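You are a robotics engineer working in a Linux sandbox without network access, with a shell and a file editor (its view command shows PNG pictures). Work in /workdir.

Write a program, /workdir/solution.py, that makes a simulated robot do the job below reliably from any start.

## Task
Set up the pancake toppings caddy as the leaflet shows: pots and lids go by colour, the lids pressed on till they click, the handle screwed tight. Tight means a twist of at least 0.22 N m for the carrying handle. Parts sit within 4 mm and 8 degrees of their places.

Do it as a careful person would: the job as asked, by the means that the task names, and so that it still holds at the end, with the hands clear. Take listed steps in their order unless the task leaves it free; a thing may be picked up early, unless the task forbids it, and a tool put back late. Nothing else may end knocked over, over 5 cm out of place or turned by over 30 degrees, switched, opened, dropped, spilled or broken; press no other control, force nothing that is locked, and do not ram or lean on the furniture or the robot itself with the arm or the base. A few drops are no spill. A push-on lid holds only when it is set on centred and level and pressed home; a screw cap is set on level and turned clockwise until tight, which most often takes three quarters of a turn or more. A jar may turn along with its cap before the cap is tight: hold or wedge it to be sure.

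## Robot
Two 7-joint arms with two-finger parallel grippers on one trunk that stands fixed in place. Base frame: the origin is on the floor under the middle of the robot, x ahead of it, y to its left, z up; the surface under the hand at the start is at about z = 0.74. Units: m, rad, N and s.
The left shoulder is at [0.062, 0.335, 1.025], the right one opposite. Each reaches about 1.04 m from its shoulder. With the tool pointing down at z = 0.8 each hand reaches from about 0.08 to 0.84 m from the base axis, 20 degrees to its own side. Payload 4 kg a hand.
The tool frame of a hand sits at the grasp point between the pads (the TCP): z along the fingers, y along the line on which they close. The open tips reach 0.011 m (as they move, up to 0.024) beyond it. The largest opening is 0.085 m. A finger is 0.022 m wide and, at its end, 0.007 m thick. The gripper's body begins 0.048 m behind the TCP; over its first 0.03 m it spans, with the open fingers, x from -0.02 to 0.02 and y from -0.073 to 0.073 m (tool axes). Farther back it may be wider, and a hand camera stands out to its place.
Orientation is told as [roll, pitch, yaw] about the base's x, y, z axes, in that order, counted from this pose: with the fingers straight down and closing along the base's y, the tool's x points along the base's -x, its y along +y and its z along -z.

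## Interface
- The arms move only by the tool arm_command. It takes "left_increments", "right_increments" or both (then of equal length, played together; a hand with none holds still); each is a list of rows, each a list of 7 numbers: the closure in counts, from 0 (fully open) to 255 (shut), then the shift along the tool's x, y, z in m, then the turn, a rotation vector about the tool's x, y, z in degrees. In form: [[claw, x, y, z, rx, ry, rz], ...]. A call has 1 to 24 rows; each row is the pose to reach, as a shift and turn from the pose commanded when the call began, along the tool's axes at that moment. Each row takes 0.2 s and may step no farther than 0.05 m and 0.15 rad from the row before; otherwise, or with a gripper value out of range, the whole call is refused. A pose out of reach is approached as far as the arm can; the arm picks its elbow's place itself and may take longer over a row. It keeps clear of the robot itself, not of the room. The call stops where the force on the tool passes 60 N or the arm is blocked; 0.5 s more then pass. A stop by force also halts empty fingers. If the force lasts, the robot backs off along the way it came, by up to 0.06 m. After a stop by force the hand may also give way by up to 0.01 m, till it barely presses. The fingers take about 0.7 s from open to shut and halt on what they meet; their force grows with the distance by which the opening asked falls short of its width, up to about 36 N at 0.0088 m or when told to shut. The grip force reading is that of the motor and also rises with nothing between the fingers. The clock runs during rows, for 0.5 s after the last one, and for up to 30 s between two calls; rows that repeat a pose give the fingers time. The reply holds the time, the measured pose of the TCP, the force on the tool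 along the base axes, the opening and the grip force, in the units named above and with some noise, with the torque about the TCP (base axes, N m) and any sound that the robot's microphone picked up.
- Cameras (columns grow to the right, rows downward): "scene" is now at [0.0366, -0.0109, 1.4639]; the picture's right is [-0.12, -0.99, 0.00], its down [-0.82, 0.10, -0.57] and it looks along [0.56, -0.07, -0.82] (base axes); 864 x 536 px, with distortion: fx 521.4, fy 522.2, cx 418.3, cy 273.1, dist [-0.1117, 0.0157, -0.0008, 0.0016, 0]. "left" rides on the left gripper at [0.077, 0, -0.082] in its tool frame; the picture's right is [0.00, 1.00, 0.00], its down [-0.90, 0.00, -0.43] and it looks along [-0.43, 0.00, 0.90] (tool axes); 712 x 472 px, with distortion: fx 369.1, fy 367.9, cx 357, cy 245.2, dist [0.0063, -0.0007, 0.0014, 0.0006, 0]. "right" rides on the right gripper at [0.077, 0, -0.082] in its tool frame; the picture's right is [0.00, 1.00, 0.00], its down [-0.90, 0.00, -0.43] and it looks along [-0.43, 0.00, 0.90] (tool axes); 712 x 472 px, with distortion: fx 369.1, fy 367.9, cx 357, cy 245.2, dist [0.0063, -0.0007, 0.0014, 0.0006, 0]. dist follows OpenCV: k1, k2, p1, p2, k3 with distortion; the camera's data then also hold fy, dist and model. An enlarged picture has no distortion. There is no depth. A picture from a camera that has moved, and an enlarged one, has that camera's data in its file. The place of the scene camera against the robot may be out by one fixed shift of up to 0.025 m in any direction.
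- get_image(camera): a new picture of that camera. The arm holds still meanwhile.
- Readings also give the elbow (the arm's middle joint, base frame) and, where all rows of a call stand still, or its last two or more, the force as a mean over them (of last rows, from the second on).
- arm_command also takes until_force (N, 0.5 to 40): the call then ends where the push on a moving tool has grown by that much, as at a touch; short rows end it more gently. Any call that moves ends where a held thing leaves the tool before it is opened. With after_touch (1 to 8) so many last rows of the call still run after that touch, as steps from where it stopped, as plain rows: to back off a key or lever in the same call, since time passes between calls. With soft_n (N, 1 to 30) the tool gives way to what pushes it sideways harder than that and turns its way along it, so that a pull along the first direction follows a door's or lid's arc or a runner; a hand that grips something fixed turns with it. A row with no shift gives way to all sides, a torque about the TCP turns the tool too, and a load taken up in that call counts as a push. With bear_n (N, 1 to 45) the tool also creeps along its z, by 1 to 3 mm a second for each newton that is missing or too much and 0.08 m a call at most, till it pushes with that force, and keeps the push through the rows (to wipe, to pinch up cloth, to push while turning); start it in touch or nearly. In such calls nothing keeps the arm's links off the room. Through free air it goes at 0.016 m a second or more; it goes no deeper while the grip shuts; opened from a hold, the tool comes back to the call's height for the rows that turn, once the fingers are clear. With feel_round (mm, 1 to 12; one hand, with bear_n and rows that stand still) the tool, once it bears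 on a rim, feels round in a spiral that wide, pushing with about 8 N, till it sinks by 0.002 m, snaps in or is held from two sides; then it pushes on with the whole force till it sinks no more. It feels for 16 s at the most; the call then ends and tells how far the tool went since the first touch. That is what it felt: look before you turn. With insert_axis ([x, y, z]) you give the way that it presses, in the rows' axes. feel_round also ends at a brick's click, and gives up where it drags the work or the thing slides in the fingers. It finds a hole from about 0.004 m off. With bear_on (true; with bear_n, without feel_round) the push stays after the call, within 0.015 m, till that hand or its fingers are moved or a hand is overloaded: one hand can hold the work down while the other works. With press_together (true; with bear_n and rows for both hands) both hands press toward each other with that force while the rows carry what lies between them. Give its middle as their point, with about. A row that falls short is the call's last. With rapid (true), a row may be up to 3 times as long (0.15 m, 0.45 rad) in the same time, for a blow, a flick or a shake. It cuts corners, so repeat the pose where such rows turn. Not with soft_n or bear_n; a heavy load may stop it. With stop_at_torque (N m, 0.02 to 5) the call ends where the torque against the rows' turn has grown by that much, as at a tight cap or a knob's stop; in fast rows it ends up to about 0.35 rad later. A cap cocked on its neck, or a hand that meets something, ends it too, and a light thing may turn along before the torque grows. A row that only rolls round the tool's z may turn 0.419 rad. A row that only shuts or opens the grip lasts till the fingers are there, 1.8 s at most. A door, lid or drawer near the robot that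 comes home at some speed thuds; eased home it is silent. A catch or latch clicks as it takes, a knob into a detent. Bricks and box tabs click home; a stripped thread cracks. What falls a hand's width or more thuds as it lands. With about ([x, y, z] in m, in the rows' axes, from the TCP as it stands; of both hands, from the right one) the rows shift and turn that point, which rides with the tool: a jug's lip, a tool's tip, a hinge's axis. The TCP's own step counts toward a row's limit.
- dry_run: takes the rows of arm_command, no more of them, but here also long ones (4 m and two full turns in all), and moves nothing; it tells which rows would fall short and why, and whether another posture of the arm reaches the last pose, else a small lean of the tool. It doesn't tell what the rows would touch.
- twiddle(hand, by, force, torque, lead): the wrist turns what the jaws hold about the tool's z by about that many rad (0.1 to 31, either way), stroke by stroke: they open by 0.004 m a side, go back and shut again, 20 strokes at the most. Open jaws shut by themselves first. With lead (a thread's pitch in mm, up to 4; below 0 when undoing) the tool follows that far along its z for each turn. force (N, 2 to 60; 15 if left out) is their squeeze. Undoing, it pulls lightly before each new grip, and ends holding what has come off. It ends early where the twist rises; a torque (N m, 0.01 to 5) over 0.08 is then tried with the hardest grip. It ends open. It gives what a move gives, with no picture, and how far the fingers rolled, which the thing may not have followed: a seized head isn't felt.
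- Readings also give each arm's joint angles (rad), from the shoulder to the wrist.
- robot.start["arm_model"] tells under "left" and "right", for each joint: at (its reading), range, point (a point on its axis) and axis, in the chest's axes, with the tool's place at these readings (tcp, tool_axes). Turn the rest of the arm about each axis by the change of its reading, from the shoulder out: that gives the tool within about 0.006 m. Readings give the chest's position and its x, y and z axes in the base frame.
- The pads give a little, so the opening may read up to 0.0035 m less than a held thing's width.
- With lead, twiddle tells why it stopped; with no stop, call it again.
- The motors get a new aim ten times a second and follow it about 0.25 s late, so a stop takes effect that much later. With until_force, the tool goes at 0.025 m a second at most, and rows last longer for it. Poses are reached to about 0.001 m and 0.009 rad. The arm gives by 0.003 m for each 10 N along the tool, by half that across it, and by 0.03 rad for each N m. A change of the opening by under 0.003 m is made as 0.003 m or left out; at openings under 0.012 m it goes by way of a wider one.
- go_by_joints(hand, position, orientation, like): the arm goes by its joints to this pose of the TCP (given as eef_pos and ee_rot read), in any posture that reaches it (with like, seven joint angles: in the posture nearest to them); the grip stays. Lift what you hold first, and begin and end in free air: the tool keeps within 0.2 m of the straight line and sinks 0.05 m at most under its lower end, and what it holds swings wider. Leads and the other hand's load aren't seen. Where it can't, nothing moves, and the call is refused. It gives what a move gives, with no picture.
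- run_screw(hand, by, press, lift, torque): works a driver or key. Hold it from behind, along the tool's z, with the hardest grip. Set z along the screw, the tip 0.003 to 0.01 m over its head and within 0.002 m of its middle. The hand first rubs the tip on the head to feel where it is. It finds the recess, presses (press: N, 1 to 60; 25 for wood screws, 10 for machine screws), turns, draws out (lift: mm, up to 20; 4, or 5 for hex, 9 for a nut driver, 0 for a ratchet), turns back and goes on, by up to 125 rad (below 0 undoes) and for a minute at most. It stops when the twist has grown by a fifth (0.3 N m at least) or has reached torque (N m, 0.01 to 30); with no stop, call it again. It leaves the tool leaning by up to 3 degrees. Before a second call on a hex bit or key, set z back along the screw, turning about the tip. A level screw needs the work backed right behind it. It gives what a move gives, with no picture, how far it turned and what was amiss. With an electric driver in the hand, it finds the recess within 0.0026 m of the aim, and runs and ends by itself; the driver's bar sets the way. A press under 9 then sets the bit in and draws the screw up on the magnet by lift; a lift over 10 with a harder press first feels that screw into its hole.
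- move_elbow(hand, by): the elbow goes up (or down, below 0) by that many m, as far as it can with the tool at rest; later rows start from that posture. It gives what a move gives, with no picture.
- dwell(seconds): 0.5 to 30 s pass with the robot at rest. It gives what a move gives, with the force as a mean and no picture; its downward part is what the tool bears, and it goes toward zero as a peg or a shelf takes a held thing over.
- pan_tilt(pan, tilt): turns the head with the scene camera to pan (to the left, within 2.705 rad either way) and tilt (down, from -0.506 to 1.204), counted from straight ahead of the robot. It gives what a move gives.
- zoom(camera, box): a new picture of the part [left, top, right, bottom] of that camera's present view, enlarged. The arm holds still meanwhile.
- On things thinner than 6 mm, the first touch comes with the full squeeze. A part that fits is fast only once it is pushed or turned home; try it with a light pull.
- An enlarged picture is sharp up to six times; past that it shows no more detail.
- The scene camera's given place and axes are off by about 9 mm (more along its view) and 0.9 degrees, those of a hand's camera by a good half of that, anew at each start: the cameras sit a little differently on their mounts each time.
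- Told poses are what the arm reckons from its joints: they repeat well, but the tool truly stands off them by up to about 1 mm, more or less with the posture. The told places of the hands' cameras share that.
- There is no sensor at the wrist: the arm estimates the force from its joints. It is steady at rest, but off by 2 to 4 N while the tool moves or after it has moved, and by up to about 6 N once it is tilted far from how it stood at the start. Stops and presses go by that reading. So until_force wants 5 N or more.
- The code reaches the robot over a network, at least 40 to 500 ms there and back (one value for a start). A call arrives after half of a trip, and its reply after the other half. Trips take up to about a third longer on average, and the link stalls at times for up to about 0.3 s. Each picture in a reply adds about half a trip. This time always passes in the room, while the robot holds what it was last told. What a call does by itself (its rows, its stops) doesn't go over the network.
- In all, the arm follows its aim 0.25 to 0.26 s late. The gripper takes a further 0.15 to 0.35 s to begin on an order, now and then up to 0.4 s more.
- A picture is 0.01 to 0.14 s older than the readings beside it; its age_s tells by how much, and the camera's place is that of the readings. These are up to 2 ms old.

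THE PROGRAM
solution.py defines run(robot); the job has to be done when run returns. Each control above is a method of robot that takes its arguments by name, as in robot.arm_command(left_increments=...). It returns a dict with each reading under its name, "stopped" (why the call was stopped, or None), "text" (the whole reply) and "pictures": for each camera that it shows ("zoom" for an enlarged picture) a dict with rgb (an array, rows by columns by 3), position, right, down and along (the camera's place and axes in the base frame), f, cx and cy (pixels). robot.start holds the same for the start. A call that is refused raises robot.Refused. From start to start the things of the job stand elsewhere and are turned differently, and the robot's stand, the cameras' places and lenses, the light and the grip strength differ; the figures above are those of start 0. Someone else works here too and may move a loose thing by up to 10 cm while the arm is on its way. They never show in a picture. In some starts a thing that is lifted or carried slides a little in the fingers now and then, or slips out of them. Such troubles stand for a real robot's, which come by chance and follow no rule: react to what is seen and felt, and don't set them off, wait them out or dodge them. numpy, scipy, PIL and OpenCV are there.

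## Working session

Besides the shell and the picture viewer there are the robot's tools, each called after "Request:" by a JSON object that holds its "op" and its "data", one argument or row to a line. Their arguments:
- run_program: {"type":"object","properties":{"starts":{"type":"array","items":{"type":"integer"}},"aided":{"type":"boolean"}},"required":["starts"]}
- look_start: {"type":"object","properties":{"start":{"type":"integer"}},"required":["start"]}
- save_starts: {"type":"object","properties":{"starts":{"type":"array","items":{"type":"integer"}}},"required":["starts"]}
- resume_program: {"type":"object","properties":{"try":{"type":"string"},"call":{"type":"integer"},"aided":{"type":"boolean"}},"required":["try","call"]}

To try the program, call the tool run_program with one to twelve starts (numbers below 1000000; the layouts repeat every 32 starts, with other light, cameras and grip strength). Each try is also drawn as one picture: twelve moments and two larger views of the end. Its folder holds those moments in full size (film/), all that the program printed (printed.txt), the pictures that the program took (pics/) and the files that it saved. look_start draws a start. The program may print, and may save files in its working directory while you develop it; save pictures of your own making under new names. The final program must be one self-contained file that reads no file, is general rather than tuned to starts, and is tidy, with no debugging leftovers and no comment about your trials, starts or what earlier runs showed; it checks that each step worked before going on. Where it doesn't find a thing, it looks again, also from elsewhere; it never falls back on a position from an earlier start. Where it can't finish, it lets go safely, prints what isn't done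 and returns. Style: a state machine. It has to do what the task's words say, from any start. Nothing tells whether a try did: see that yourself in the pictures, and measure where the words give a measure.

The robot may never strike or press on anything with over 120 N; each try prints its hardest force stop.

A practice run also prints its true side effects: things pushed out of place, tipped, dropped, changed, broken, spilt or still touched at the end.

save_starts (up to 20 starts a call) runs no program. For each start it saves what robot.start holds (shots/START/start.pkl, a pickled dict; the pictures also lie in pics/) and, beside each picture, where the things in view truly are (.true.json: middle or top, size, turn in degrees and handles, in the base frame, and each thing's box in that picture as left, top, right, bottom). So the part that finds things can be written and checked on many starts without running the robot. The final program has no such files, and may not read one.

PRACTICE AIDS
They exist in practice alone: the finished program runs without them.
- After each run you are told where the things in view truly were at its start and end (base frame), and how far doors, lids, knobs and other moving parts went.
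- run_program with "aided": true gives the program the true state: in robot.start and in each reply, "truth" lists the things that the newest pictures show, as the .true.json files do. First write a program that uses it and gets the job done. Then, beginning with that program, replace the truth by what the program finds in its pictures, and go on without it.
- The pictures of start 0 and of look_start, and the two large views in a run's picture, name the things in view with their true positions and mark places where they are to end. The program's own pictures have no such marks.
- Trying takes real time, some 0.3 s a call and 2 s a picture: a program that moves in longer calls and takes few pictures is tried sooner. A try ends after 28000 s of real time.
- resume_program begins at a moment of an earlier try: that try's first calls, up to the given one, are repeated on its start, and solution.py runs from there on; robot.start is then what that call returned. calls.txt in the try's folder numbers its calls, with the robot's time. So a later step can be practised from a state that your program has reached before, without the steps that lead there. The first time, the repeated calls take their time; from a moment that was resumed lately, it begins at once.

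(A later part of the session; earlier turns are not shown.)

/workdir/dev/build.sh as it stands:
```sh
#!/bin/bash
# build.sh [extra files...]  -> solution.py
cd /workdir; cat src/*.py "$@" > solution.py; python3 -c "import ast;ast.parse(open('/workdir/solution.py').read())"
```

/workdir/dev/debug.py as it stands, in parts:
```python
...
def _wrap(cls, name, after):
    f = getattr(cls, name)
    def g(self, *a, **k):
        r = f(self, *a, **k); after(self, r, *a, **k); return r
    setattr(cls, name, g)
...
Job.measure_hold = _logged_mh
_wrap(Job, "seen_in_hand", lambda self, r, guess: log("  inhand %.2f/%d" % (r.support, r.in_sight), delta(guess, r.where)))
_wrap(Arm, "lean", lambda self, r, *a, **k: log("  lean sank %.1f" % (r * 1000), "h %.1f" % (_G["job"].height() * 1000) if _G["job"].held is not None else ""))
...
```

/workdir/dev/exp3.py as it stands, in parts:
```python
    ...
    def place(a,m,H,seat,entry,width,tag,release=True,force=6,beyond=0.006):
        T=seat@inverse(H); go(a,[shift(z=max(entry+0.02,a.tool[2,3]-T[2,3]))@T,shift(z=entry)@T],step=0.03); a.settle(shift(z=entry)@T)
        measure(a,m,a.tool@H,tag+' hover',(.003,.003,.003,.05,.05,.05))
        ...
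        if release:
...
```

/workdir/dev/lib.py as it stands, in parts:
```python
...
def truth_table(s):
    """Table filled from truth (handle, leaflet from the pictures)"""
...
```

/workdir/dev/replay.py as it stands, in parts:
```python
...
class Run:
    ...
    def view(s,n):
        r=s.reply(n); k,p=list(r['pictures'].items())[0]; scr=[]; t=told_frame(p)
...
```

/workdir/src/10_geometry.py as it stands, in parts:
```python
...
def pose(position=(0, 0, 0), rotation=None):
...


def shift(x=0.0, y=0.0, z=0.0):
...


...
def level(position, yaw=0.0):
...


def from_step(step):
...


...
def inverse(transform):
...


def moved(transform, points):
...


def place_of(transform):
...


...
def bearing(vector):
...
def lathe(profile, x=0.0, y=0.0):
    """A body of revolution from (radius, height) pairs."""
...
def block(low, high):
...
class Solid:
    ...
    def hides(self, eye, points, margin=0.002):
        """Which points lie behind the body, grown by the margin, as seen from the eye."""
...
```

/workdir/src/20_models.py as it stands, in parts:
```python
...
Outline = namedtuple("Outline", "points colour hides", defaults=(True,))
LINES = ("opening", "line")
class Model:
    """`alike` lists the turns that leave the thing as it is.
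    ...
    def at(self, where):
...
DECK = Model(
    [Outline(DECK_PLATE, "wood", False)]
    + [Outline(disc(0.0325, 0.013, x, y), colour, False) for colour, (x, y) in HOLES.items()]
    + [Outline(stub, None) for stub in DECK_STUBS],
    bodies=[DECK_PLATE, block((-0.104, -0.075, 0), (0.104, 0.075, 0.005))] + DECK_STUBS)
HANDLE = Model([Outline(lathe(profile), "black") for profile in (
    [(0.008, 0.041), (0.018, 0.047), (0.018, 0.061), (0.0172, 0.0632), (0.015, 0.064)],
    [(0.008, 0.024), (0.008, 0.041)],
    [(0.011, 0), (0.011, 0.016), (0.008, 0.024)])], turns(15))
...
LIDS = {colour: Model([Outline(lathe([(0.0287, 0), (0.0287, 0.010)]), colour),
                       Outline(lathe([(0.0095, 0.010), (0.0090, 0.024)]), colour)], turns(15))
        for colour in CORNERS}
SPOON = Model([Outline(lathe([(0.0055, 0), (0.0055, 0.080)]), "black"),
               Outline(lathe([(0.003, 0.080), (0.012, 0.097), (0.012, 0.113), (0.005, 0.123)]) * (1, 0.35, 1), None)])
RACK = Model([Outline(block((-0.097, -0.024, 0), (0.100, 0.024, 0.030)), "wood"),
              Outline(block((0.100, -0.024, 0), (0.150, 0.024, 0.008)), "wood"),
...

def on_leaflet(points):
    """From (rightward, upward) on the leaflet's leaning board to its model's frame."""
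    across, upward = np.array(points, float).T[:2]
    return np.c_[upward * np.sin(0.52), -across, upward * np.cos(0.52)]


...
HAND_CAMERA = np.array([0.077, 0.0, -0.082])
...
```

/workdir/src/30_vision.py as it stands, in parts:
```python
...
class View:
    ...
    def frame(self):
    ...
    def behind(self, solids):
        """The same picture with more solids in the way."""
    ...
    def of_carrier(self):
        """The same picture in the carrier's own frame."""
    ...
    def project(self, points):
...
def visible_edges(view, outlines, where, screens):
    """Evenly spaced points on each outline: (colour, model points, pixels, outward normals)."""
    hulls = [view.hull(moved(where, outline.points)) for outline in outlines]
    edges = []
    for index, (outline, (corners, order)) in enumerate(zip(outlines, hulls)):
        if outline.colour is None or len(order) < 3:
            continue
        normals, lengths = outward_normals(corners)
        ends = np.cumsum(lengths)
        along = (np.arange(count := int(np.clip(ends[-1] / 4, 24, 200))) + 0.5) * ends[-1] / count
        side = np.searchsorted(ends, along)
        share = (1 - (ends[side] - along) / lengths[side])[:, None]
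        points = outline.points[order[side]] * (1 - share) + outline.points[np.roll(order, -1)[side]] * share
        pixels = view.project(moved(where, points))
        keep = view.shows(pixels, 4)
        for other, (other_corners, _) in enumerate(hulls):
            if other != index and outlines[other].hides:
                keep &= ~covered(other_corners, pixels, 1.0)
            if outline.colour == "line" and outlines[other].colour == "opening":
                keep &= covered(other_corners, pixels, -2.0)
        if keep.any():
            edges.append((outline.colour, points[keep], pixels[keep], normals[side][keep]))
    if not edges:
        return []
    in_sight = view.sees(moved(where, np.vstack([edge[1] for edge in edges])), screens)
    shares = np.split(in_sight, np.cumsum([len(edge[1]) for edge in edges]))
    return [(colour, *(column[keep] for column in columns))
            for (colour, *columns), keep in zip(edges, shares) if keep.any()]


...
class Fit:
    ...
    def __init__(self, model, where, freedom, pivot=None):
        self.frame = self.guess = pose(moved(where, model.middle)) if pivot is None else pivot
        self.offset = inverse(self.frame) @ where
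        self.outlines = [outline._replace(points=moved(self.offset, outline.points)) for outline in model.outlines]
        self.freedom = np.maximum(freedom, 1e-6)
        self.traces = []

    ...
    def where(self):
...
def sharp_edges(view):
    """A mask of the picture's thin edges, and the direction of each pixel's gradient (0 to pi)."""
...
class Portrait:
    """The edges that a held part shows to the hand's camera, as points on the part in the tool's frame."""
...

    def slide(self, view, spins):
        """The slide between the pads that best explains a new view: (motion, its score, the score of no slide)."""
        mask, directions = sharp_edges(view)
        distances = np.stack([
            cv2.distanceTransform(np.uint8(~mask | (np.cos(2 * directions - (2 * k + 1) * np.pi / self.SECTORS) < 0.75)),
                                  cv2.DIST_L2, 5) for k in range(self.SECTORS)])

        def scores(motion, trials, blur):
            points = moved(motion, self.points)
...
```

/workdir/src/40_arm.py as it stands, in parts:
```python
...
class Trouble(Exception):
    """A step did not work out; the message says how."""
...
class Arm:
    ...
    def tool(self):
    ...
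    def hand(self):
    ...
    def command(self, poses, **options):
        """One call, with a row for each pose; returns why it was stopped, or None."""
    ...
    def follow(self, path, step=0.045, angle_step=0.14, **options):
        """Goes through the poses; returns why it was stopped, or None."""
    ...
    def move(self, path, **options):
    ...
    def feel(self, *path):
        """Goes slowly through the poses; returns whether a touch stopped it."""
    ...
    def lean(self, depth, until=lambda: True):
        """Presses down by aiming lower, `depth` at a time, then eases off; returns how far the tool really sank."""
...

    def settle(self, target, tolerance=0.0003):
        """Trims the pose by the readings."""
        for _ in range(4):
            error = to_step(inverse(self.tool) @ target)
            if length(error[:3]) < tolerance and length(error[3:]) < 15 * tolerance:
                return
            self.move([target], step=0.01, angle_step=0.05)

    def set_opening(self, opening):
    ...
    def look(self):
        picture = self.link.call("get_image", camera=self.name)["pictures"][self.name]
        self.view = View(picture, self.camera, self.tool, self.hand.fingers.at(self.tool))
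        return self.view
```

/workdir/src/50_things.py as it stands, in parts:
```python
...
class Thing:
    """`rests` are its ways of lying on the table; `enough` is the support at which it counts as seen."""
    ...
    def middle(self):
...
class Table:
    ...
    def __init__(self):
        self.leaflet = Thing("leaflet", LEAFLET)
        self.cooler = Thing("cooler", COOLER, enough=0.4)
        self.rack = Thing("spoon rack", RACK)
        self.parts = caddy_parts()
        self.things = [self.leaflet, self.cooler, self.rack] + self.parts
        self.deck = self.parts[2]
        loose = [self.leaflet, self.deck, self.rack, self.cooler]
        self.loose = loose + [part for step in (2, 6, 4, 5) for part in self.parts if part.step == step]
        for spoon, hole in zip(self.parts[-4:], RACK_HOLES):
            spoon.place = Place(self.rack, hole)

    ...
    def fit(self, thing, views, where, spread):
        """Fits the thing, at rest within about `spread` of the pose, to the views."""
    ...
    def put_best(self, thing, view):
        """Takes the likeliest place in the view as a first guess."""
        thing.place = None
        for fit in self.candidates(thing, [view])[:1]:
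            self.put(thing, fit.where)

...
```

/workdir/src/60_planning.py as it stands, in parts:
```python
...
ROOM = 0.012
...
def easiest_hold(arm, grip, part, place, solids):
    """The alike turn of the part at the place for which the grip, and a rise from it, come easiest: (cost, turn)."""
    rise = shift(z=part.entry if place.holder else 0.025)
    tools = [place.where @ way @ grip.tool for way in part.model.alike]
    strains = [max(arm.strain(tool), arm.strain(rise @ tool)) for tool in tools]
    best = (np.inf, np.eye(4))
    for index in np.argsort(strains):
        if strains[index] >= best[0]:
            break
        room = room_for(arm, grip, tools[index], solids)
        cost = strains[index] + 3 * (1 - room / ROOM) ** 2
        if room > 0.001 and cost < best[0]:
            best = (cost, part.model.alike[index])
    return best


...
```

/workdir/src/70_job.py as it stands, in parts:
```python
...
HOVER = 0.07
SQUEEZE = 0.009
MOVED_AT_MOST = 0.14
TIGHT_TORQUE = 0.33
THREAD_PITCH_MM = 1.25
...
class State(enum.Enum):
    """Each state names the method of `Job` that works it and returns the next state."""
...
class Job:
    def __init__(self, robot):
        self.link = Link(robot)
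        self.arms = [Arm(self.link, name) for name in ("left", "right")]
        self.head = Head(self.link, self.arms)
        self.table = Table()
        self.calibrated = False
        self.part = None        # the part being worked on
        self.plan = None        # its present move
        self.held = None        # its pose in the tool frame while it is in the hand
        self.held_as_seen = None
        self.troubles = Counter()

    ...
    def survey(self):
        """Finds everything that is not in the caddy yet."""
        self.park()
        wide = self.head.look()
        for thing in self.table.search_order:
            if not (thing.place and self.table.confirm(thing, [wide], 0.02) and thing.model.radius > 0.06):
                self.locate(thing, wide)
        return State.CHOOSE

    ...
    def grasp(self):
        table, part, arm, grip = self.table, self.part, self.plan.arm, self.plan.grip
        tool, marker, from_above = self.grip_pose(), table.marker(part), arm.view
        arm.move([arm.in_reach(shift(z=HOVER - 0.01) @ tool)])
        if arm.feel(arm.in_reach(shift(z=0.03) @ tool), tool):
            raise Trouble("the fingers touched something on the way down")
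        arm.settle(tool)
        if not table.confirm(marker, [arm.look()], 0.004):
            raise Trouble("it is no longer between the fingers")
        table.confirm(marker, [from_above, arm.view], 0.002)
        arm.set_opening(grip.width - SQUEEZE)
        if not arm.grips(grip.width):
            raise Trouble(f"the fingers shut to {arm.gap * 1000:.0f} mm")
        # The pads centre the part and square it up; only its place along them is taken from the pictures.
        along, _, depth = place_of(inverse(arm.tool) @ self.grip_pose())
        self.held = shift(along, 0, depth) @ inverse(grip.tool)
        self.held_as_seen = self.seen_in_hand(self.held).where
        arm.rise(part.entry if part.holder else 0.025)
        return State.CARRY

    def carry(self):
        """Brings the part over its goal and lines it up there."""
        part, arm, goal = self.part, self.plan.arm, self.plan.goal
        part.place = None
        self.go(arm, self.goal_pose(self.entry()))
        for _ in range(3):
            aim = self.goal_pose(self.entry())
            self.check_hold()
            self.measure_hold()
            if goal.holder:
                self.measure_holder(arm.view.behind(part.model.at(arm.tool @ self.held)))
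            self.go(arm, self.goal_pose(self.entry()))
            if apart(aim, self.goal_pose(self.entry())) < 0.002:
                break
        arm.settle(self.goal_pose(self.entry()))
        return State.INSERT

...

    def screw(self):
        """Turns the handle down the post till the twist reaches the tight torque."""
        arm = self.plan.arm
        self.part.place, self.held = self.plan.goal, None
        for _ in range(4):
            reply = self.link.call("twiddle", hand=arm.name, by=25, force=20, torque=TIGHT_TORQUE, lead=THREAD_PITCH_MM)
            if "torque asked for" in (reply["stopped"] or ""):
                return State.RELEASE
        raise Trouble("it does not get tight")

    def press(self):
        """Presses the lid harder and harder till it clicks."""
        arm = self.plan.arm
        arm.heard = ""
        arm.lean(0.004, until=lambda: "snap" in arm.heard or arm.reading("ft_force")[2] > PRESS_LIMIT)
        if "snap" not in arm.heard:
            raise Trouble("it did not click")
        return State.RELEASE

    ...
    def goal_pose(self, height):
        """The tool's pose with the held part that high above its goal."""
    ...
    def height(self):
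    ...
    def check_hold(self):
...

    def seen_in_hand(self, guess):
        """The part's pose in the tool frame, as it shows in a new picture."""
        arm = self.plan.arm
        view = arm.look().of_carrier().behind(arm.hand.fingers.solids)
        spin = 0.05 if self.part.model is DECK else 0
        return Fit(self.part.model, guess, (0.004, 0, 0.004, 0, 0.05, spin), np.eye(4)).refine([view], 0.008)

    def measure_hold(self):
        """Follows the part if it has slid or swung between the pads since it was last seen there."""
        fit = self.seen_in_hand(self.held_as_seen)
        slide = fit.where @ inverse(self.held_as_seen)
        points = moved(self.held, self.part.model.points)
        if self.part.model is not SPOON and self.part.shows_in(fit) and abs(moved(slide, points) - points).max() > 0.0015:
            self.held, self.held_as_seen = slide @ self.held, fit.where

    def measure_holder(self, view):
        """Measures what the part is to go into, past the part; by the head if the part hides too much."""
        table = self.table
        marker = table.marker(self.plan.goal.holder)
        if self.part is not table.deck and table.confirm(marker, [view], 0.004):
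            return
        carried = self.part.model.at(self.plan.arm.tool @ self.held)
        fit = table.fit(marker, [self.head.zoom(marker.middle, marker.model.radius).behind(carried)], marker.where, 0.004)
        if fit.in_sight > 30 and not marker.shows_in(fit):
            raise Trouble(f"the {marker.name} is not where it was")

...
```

View /tmp/a.png

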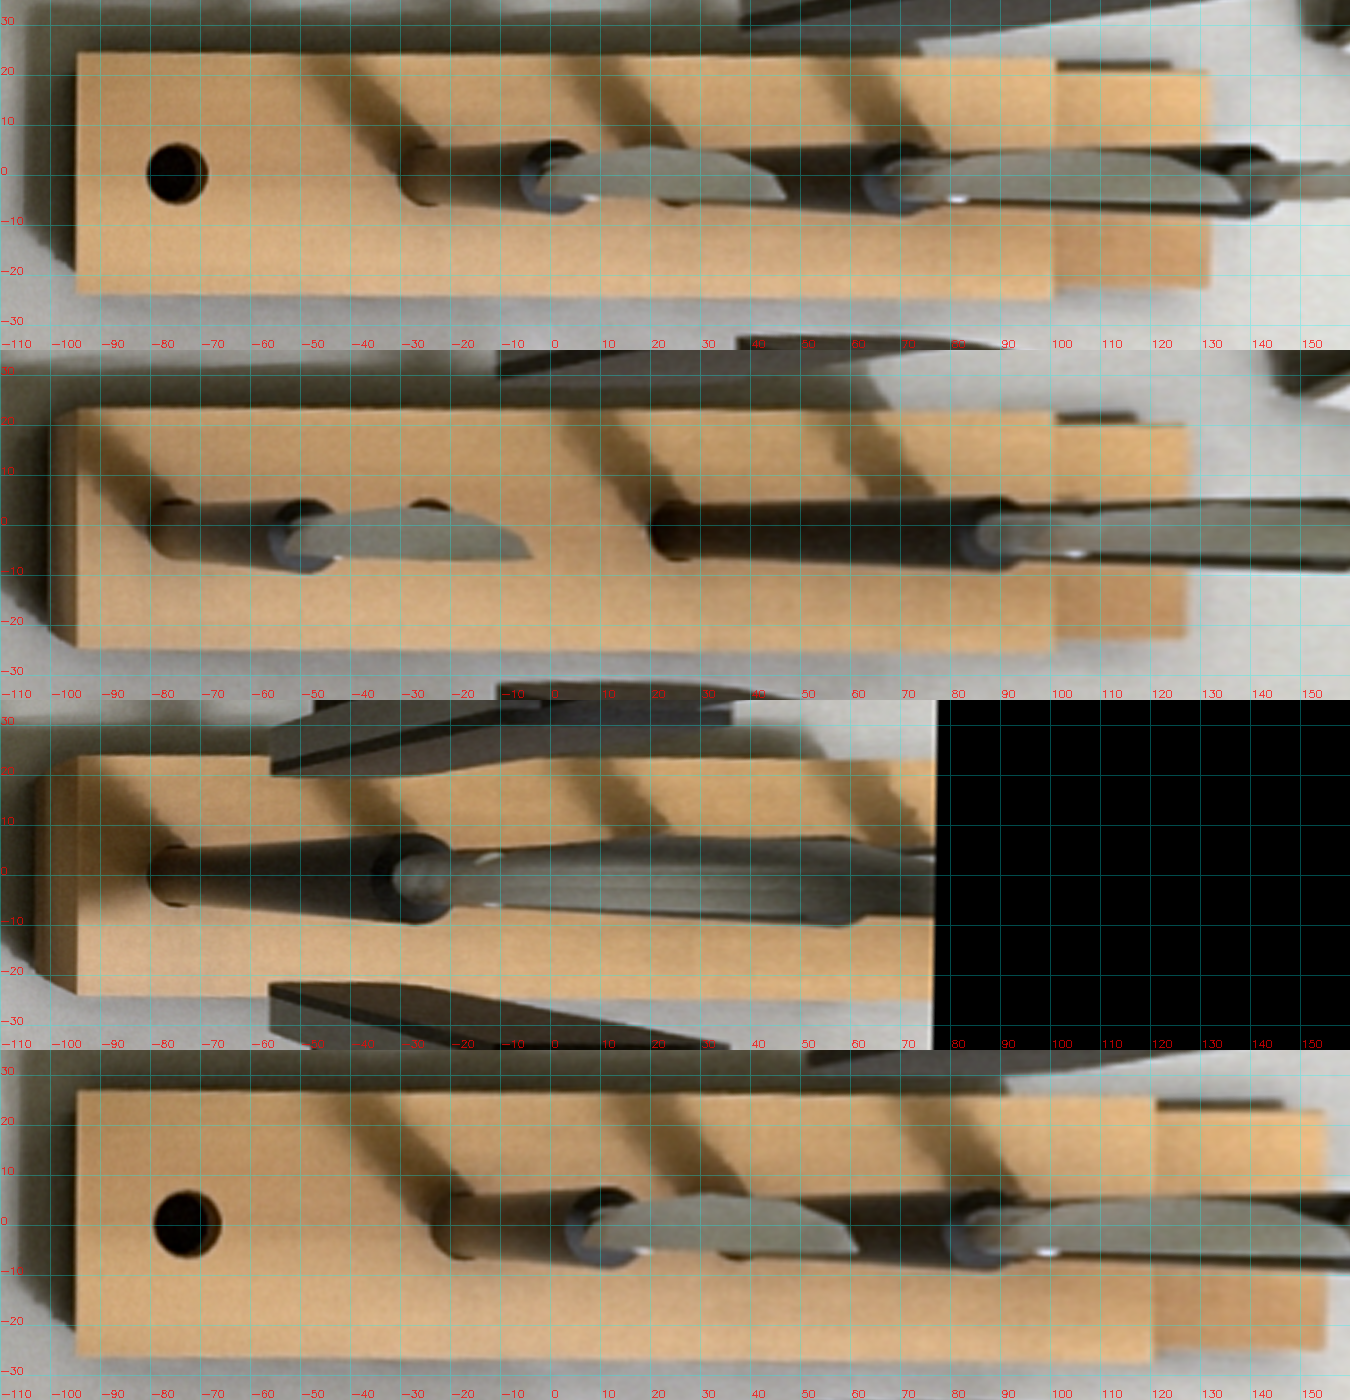

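```bash
cd /workdir && cat > dev/edit.py <<'E'
def sub(path, old, new, count=1):
    p='/workdir/src/'+path; s=open(p).read()
    assert s.count(old)>=1, (path, old)
    assert count!=1 or s.count(old)==1, ('many', path, old)
    open(p,'w').write(s.replace(old,new))
def between(path, start, end, new):
    p='/workdir/src/'+path; s=open(p).read(); a=s.index(start); b=s.index(end,a+1) if end else len(s)
    open(p,'w').write(s[:a]+new+s[b:])
E
python3 - <<'E'
exec(open('/workdir/dev/edit.py').read())
between('20_models.py','RACK = Model(','\n\ndef on_leaflet','''RACK_BODIES = [block((-0.095, -0.024, 0), (0.1005, 0.024, 0.030)), block((0.1005, -0.024, 0), (0.1545, 0.024, 0.008)),
               lathe([(0.0035, 0.008), (0.0035, 0.020)], 0.128)]
RACK = Model([Outline(body, "wood") for body in RACK_BODIES[:2]] + [Outline(RACK_BODIES[0][1::2], "opening", False)],
             bodies=RACK_BODIES)
''')
sub('30_vision.py','if other != index and outlines[other].hides:','if other != index and outlines[other].hides and outline.colour not in LINES:')
sub('50_things.py','Thing("spoon rack", RACK)','Thing("spoon rack", RACK, enough=0.5)')
between('30_vision.py','    def slide(self, view, spins):',None,'''    def follow(self, view, spins):
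        """Looks for the same edges in a new view; returns how they have moved between the pads, or None."""
        mask, directions = sharp_edges(view)
        distances = np.stack([
            cv2.distanceTransform(np.uint8(~mask | (np.cos(2 * directions - (2 * k + 1) * np.pi / self.SECTORS) < 0.75)),
                                  cv2.DIST_L2, 5) for k in range(self.SECTORS)])

        def scores(motion, trials, blur):
            points = moved(motion, self.points)
            pixels = view.project(points)
            rates = [(view.project(moved(from_step(nudge), points)) - pixels) * 1e4 for nudge in np.eye(6) * 1e-4]
            shifted = np.float32(pixels + 0.5) + np.tensordot(np.float32(trials), np.float32(rates), 1)
            x, y = np.moveaxis(np.clip(shifted, 0, view.size - 1).astype(np.int16), -1, 0)
            return (np.exp(-0.5 * (distances / blur) ** 2)[self.sectors, y, x].mean(1)
                    - 4 * abs(trials[:, :3] + place_of(motion)).sum(1))

        def grid(step, counts):
            swing = step / np.sqrt(np.mean(np.sum(self.points ** 2, 1)))
            counts = np.minimum(counts, [9, 9, 9, 9, 0.3 / swing, 0.2 / swing * spins]).astype(int)
            return np.array(list(itertools.product(*[range(-n, n + 1) for n in counts]))) * np.repeat([step, swing], 3)

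        def polished(motion):
            for step in (0.0006, 0.0003):
                trials = grid(step, [3, 0, 3, 0, 3, 3])
                merits = scores(motion, trials, 1.0)
                motion = from_step(trials[merits.argmax()]) @ motion
            return merits.max(), motion

        coarse = grid(0.0015, [6, 0, 7, 0, 7, 6]) + (0, 0, 0.004, 0, 0, 0)
        starts = coarse[np.argsort(-scores(np.eye(4), coarse, 2.5))[:6]]
        score, motion = max((polished(from_step(start)) for start in starts), key=lambda item: item[0])
        if score < 1.3 * scores(np.eye(4), np.zeros((1, 6)), 1.0)[0]:
            return None
        self.points = moved(motion, self.points)
        return motion
''')
sub('70_job.py','''        self.held_as_seen = None
''','''        self.taken = None       # that pose as it was when the fingers shut
        self.portrait = None
''')
sub('70_job.py','''        self.held = shift(along, 0, depth) @ inverse(grip.tool)
        self.held_as_seen = self.seen_in_hand(self.held).where
''','''        self.held = self.taken = shift(along, 0, depth) @ inverse(grip.tool)
        self.portrait = Portrait(arm.look_at_hand(), part.model.at(self.held))
''')
between('70_job.py','    def seen_in_hand(','    def measure_holder(','''    def measure_hold(self):
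        """Follows the part if it has slid or swung between the pads since it was last seen there."""
        self.check_hold()
        slide = self.portrait.follow(self.plan.arm.look_at_hand(), spins=self.part.model in (DECK, SPOON))
        if slide is not None:
            self.held = slide @ self.held

    def square_up(self):
        """If the part has slid in the fingers, takes it anew where it stands on its seat's lead-in."""
        arm, width = self.plan.arm, self.plan.grip.width
        if self.held is not self.taken:
            arm.set_opening(width + 0.008)
            self.held = self.taken
            arm.move([self.goal_pose(LEAD_IN)], step=0.005, angle_step=0.05)
            arm.set_opening(width - SQUEEZE)
            self.check_hold()

''')
sub('70_job.py','''            self.check_hold()
            self.measure_hold()
''','''            self.measure_hold()
''')
sub('70_job.py','SQUEEZE = 0.009\n','SQUEEZE = 0.009\nLEAD_IN = 0.004\n')
between('70_job.py','        for _ in range(3):\n            if not arm.feel(shift(z=-self.height()','    def screw(','''        for feeling_round in (True, True, False):
            if not arm.feel(shift(z=-self.height() - 0.014) @ arm.tool):
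                raise Trouble("it met nothing at its place")
            sunk = arm.lean(0.006 if seated else 0.004)
            if self.height() > part.play:
                self.measure_hold()
            self.check_hold()
            if self.height() < (part.play if seated else 0.012):
                if self.plan.final and part.model is HANDLE:
                    return State.SCREW
                return State.PRESS if self.plan.final and part.model in LIDS.values() else State.RELEASE
            if seated and sunk < 0.005 and feeling_round:
                arm.command([arm.tool] * 2, bear_n=8, feel_round=3, insert_axis=(-arm.tool[2, :3]).tolist())
        raise Trouble(f"it stopped {self.height() * 1000:.0f} mm above its place")

''')
sub('70_job.py','''        self.part.place, self.held = self.plan.goal, None
        for _ in range(4):''','''        self.square_up()
        self.part.place, self.held = self.plan.goal, None
        for _ in range(4):''')
sub('70_job.py','''        arm.heard = ""
''','''        self.square_up()
        arm.heard = ""
''')
sub('70_job.py','''        for thing in self.table.search_order:
            if not (thing.place and''','''        for thing in map(self.table.marker, self.table.search_order):
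            if not (thing.place and''')
sub('70_job.py','''        thing.place = None
        guesses''','''        if not thing.holder:
            thing.place = None
        guesses''')
sub('40_arm.py','''        return self.view
''','''        return self.view

    def look_at_hand(self):
        """A new picture in the tool's frame."""
        return self.look().of_carrier().behind(self.hand.fingers.solids)
''')
sub('40_arm.py','tolerance=0.0003','tolerance=0.0005')
sub('40_arm.py','15 * tolerance','10 * tolerance')
sub('60_planning.py','''        cost = strains[index] + 3 * (1 - room / ROOM) ** 2
''','''        eye, middle = moved(rise @ tools[index], HAND_CAMERA), moved(rise @ place.where, [part.model.middle])
        blind = any(solid.hides(eye, middle, 0.012)[0] for solid in solids if solid.high[2] > middle[0, 2] + 0.02)
        cost = strains[index] + 3 * (1 - room / ROOM) ** 2 + blind
''')
p='/workdir/dev/debug.py'; s=open(p).read()
a=s.index('_wrap(Job, "seen_in_hand"'); b=s.index('\n',a)
s=s[:a]+s[b+1:]
open(p,'w').write(s)
E
cat > dev/t38.py <<'E'
exec(open('/workdir/dev/replay.py').read())
R=Run('014_start1'); t,_,_,_=truth_table(1); r=t.rack.where.copy()
for n in (445,452,472,480,487,495,502,527,534,542,549):
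    out=[]
    for d in (shift(0.003,0.002),shift(-0.002,-0.006),shift(0,0.01)):
        f=t.fit(t.rack,[R.view(n)],d@r,0.02); out.append('%.2f/%d %s'%(f.support,f.in_sight,np.round(place_of(inverse(r)@f.where)[:2]*1000,1)))
    print(n,*out)
E
python3 dev/t38.py; sed -i 's/mo,s,s0=po.slide(hview(R,b),part in(.deck.,.spoon.))/mo=po.follow(hview(R,b),part in("deck","spoon")); s=s0=0\n        if mo is None and abs(moved(inverse(ta[0]),ta[2]["centre"])-moved(inverse(tb[0]),tb[2]["centre"])).max()<0.0018: continue\n        if mo is None: mo=np.eye(4)/' dev/t36.py; python3 dev/t36.py 014_start10 014_start6 014_start4 014_start1
```

```text
445 0.82/295 [ 0.4 -0.8] 0.82/295 [ 0.4 -0.8] 0.62/309 [-16.5  -0.7]
452 0.84/195 [ 0.4 -0.6] 0.84/195 [ 0.4 -0.6] 0.68/212 [-8.  -0.5]
472 0.82/321 [ 0.2 -0.1] 0.82/323 [ 0.2 -0.1] 0.82/321 [ 0.2 -0.1]
480 0.81/318 [ 0.2 -0.3] 0.81/318 [ 0.2 -0.3] 0.81/318 [ 0.2 -0.3]
487 0.81/319 [ 0.2 -0.7] 0.81/319 [ 0.2 -0.7] 0.81/319 [ 0.2 -0.7]
495 0.82/322 [-0.1 -0.7] 0.82/322 [-0.1 -0.7] 0.55/362 [-28.8  -0.6]
502 0.88/255 [ 0.3 -0.7] 0.88/255 [ 0.3 -0.7] 0.88/255 [ 0.3 -0.7]
527 0.63/331 [-16.5  -0.9] 0.70/318 [-5.5 -0.9] 0.70/318 [-5.5 -0.9]
534 0.62/325 [-17.3  -0.9] 0.70/315 [-5.8 -0.9] 0.70/315 [-5.8 -0.9]
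542 0.63/292 [-17.8  -0.8] 0.86/277 [ 0.1 -0.9] 0.63/292 [-17.8  -0.8]
549 0.87/191 [ 0.4 -0.8] 0.87/191 [ 0.4 -0.8] 0.69/206 [-8.  -0.7]
start10 deck       115 118 n495  0.00 0.00 [0.3 0.1] [-0.  -6.6] T [-0.3  0.4  1.3] 1.0s
start4 ice pack   83 86 n452  0.00 0.00 [0.2 2.1] [3. 0.] T [-0.4  0.1  3.6] 0.2s
start4 green lid  398 401 n424  0.00 0.00 [0.2 6.6] [1.1 0. ] T [ 0.  -0.   7.7] 0.2s
start1 spoon      504 508 n469  0.00 0.00 [0. 0.] [0. 0.] T [-0.1 -2.  -0.3] 0.5s
```

```bash
cd /workdir && python3 - <<'E'
exec(open('/workdir/dev/edit.py').read())
sub('30_vision.py','pose(moved(where, model.middle)) if pivot is None else pivot','level(moved(where, model.middle), bearing(where[:, 1])) if pivot is None else pivot')
E
python3 dev/t38.py
```

```text
445 0.82/295 [ 0.4 -0.8] 0.82/295 [ 0.4 -0.8] 0.82/295 [ 0.4 -0.8]
452 0.84/195 [ 0.4 -0.6] 0.84/195 [ 0.4 -0.6] 0.84/195 [ 0.4 -0.6]
472 0.82/321 [ 0.2 -0.1] 0.82/321 [ 0.2 -0.1] 0.82/321 [ 0.1 -0.1]
480 0.81/318 [ 0.2 -0.3] 0.81/318 [ 0.2 -0.3] 0.81/318 [ 0.2 -0.3]
487 0.81/319 [ 0.2 -0.7] 0.81/319 [ 0.2 -0.7] 0.81/319 [ 0.2 -0.7]
495 0.82/322 [-0.1 -0.7] 0.82/322 [-0.1 -0.7] 0.82/322 [-0.1 -0.7]
502 0.88/255 [ 0.3 -0.7] 0.88/255 [ 0.3 -0.7] 0.88/255 [ 0.3 -0.7]
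527 0.81/313 [ 0.4 -1. ] 0.81/313 [ 0.4 -1. ] 0.81/313 [ 0.4 -1. ]
534 0.81/311 [ 0.4 -0.9] 0.81/311 [ 0.4 -0.9] 0.81/311 [ 0.4 -0.9]
542 0.86/277 [ 0.1 -0.9] 0.86/277 [ 0.1 -0.9] 0.86/277 [ 0.1 -0.9]
549 0.87/191 [ 0.4 -0.8] 0.87/191 [ 0.4 -0.8] 0.87/191 [ 0.4 -0.8]
```

```bash
cd /workdir && dev/build.sh dev/debug.py
```

```text
(no output)
```

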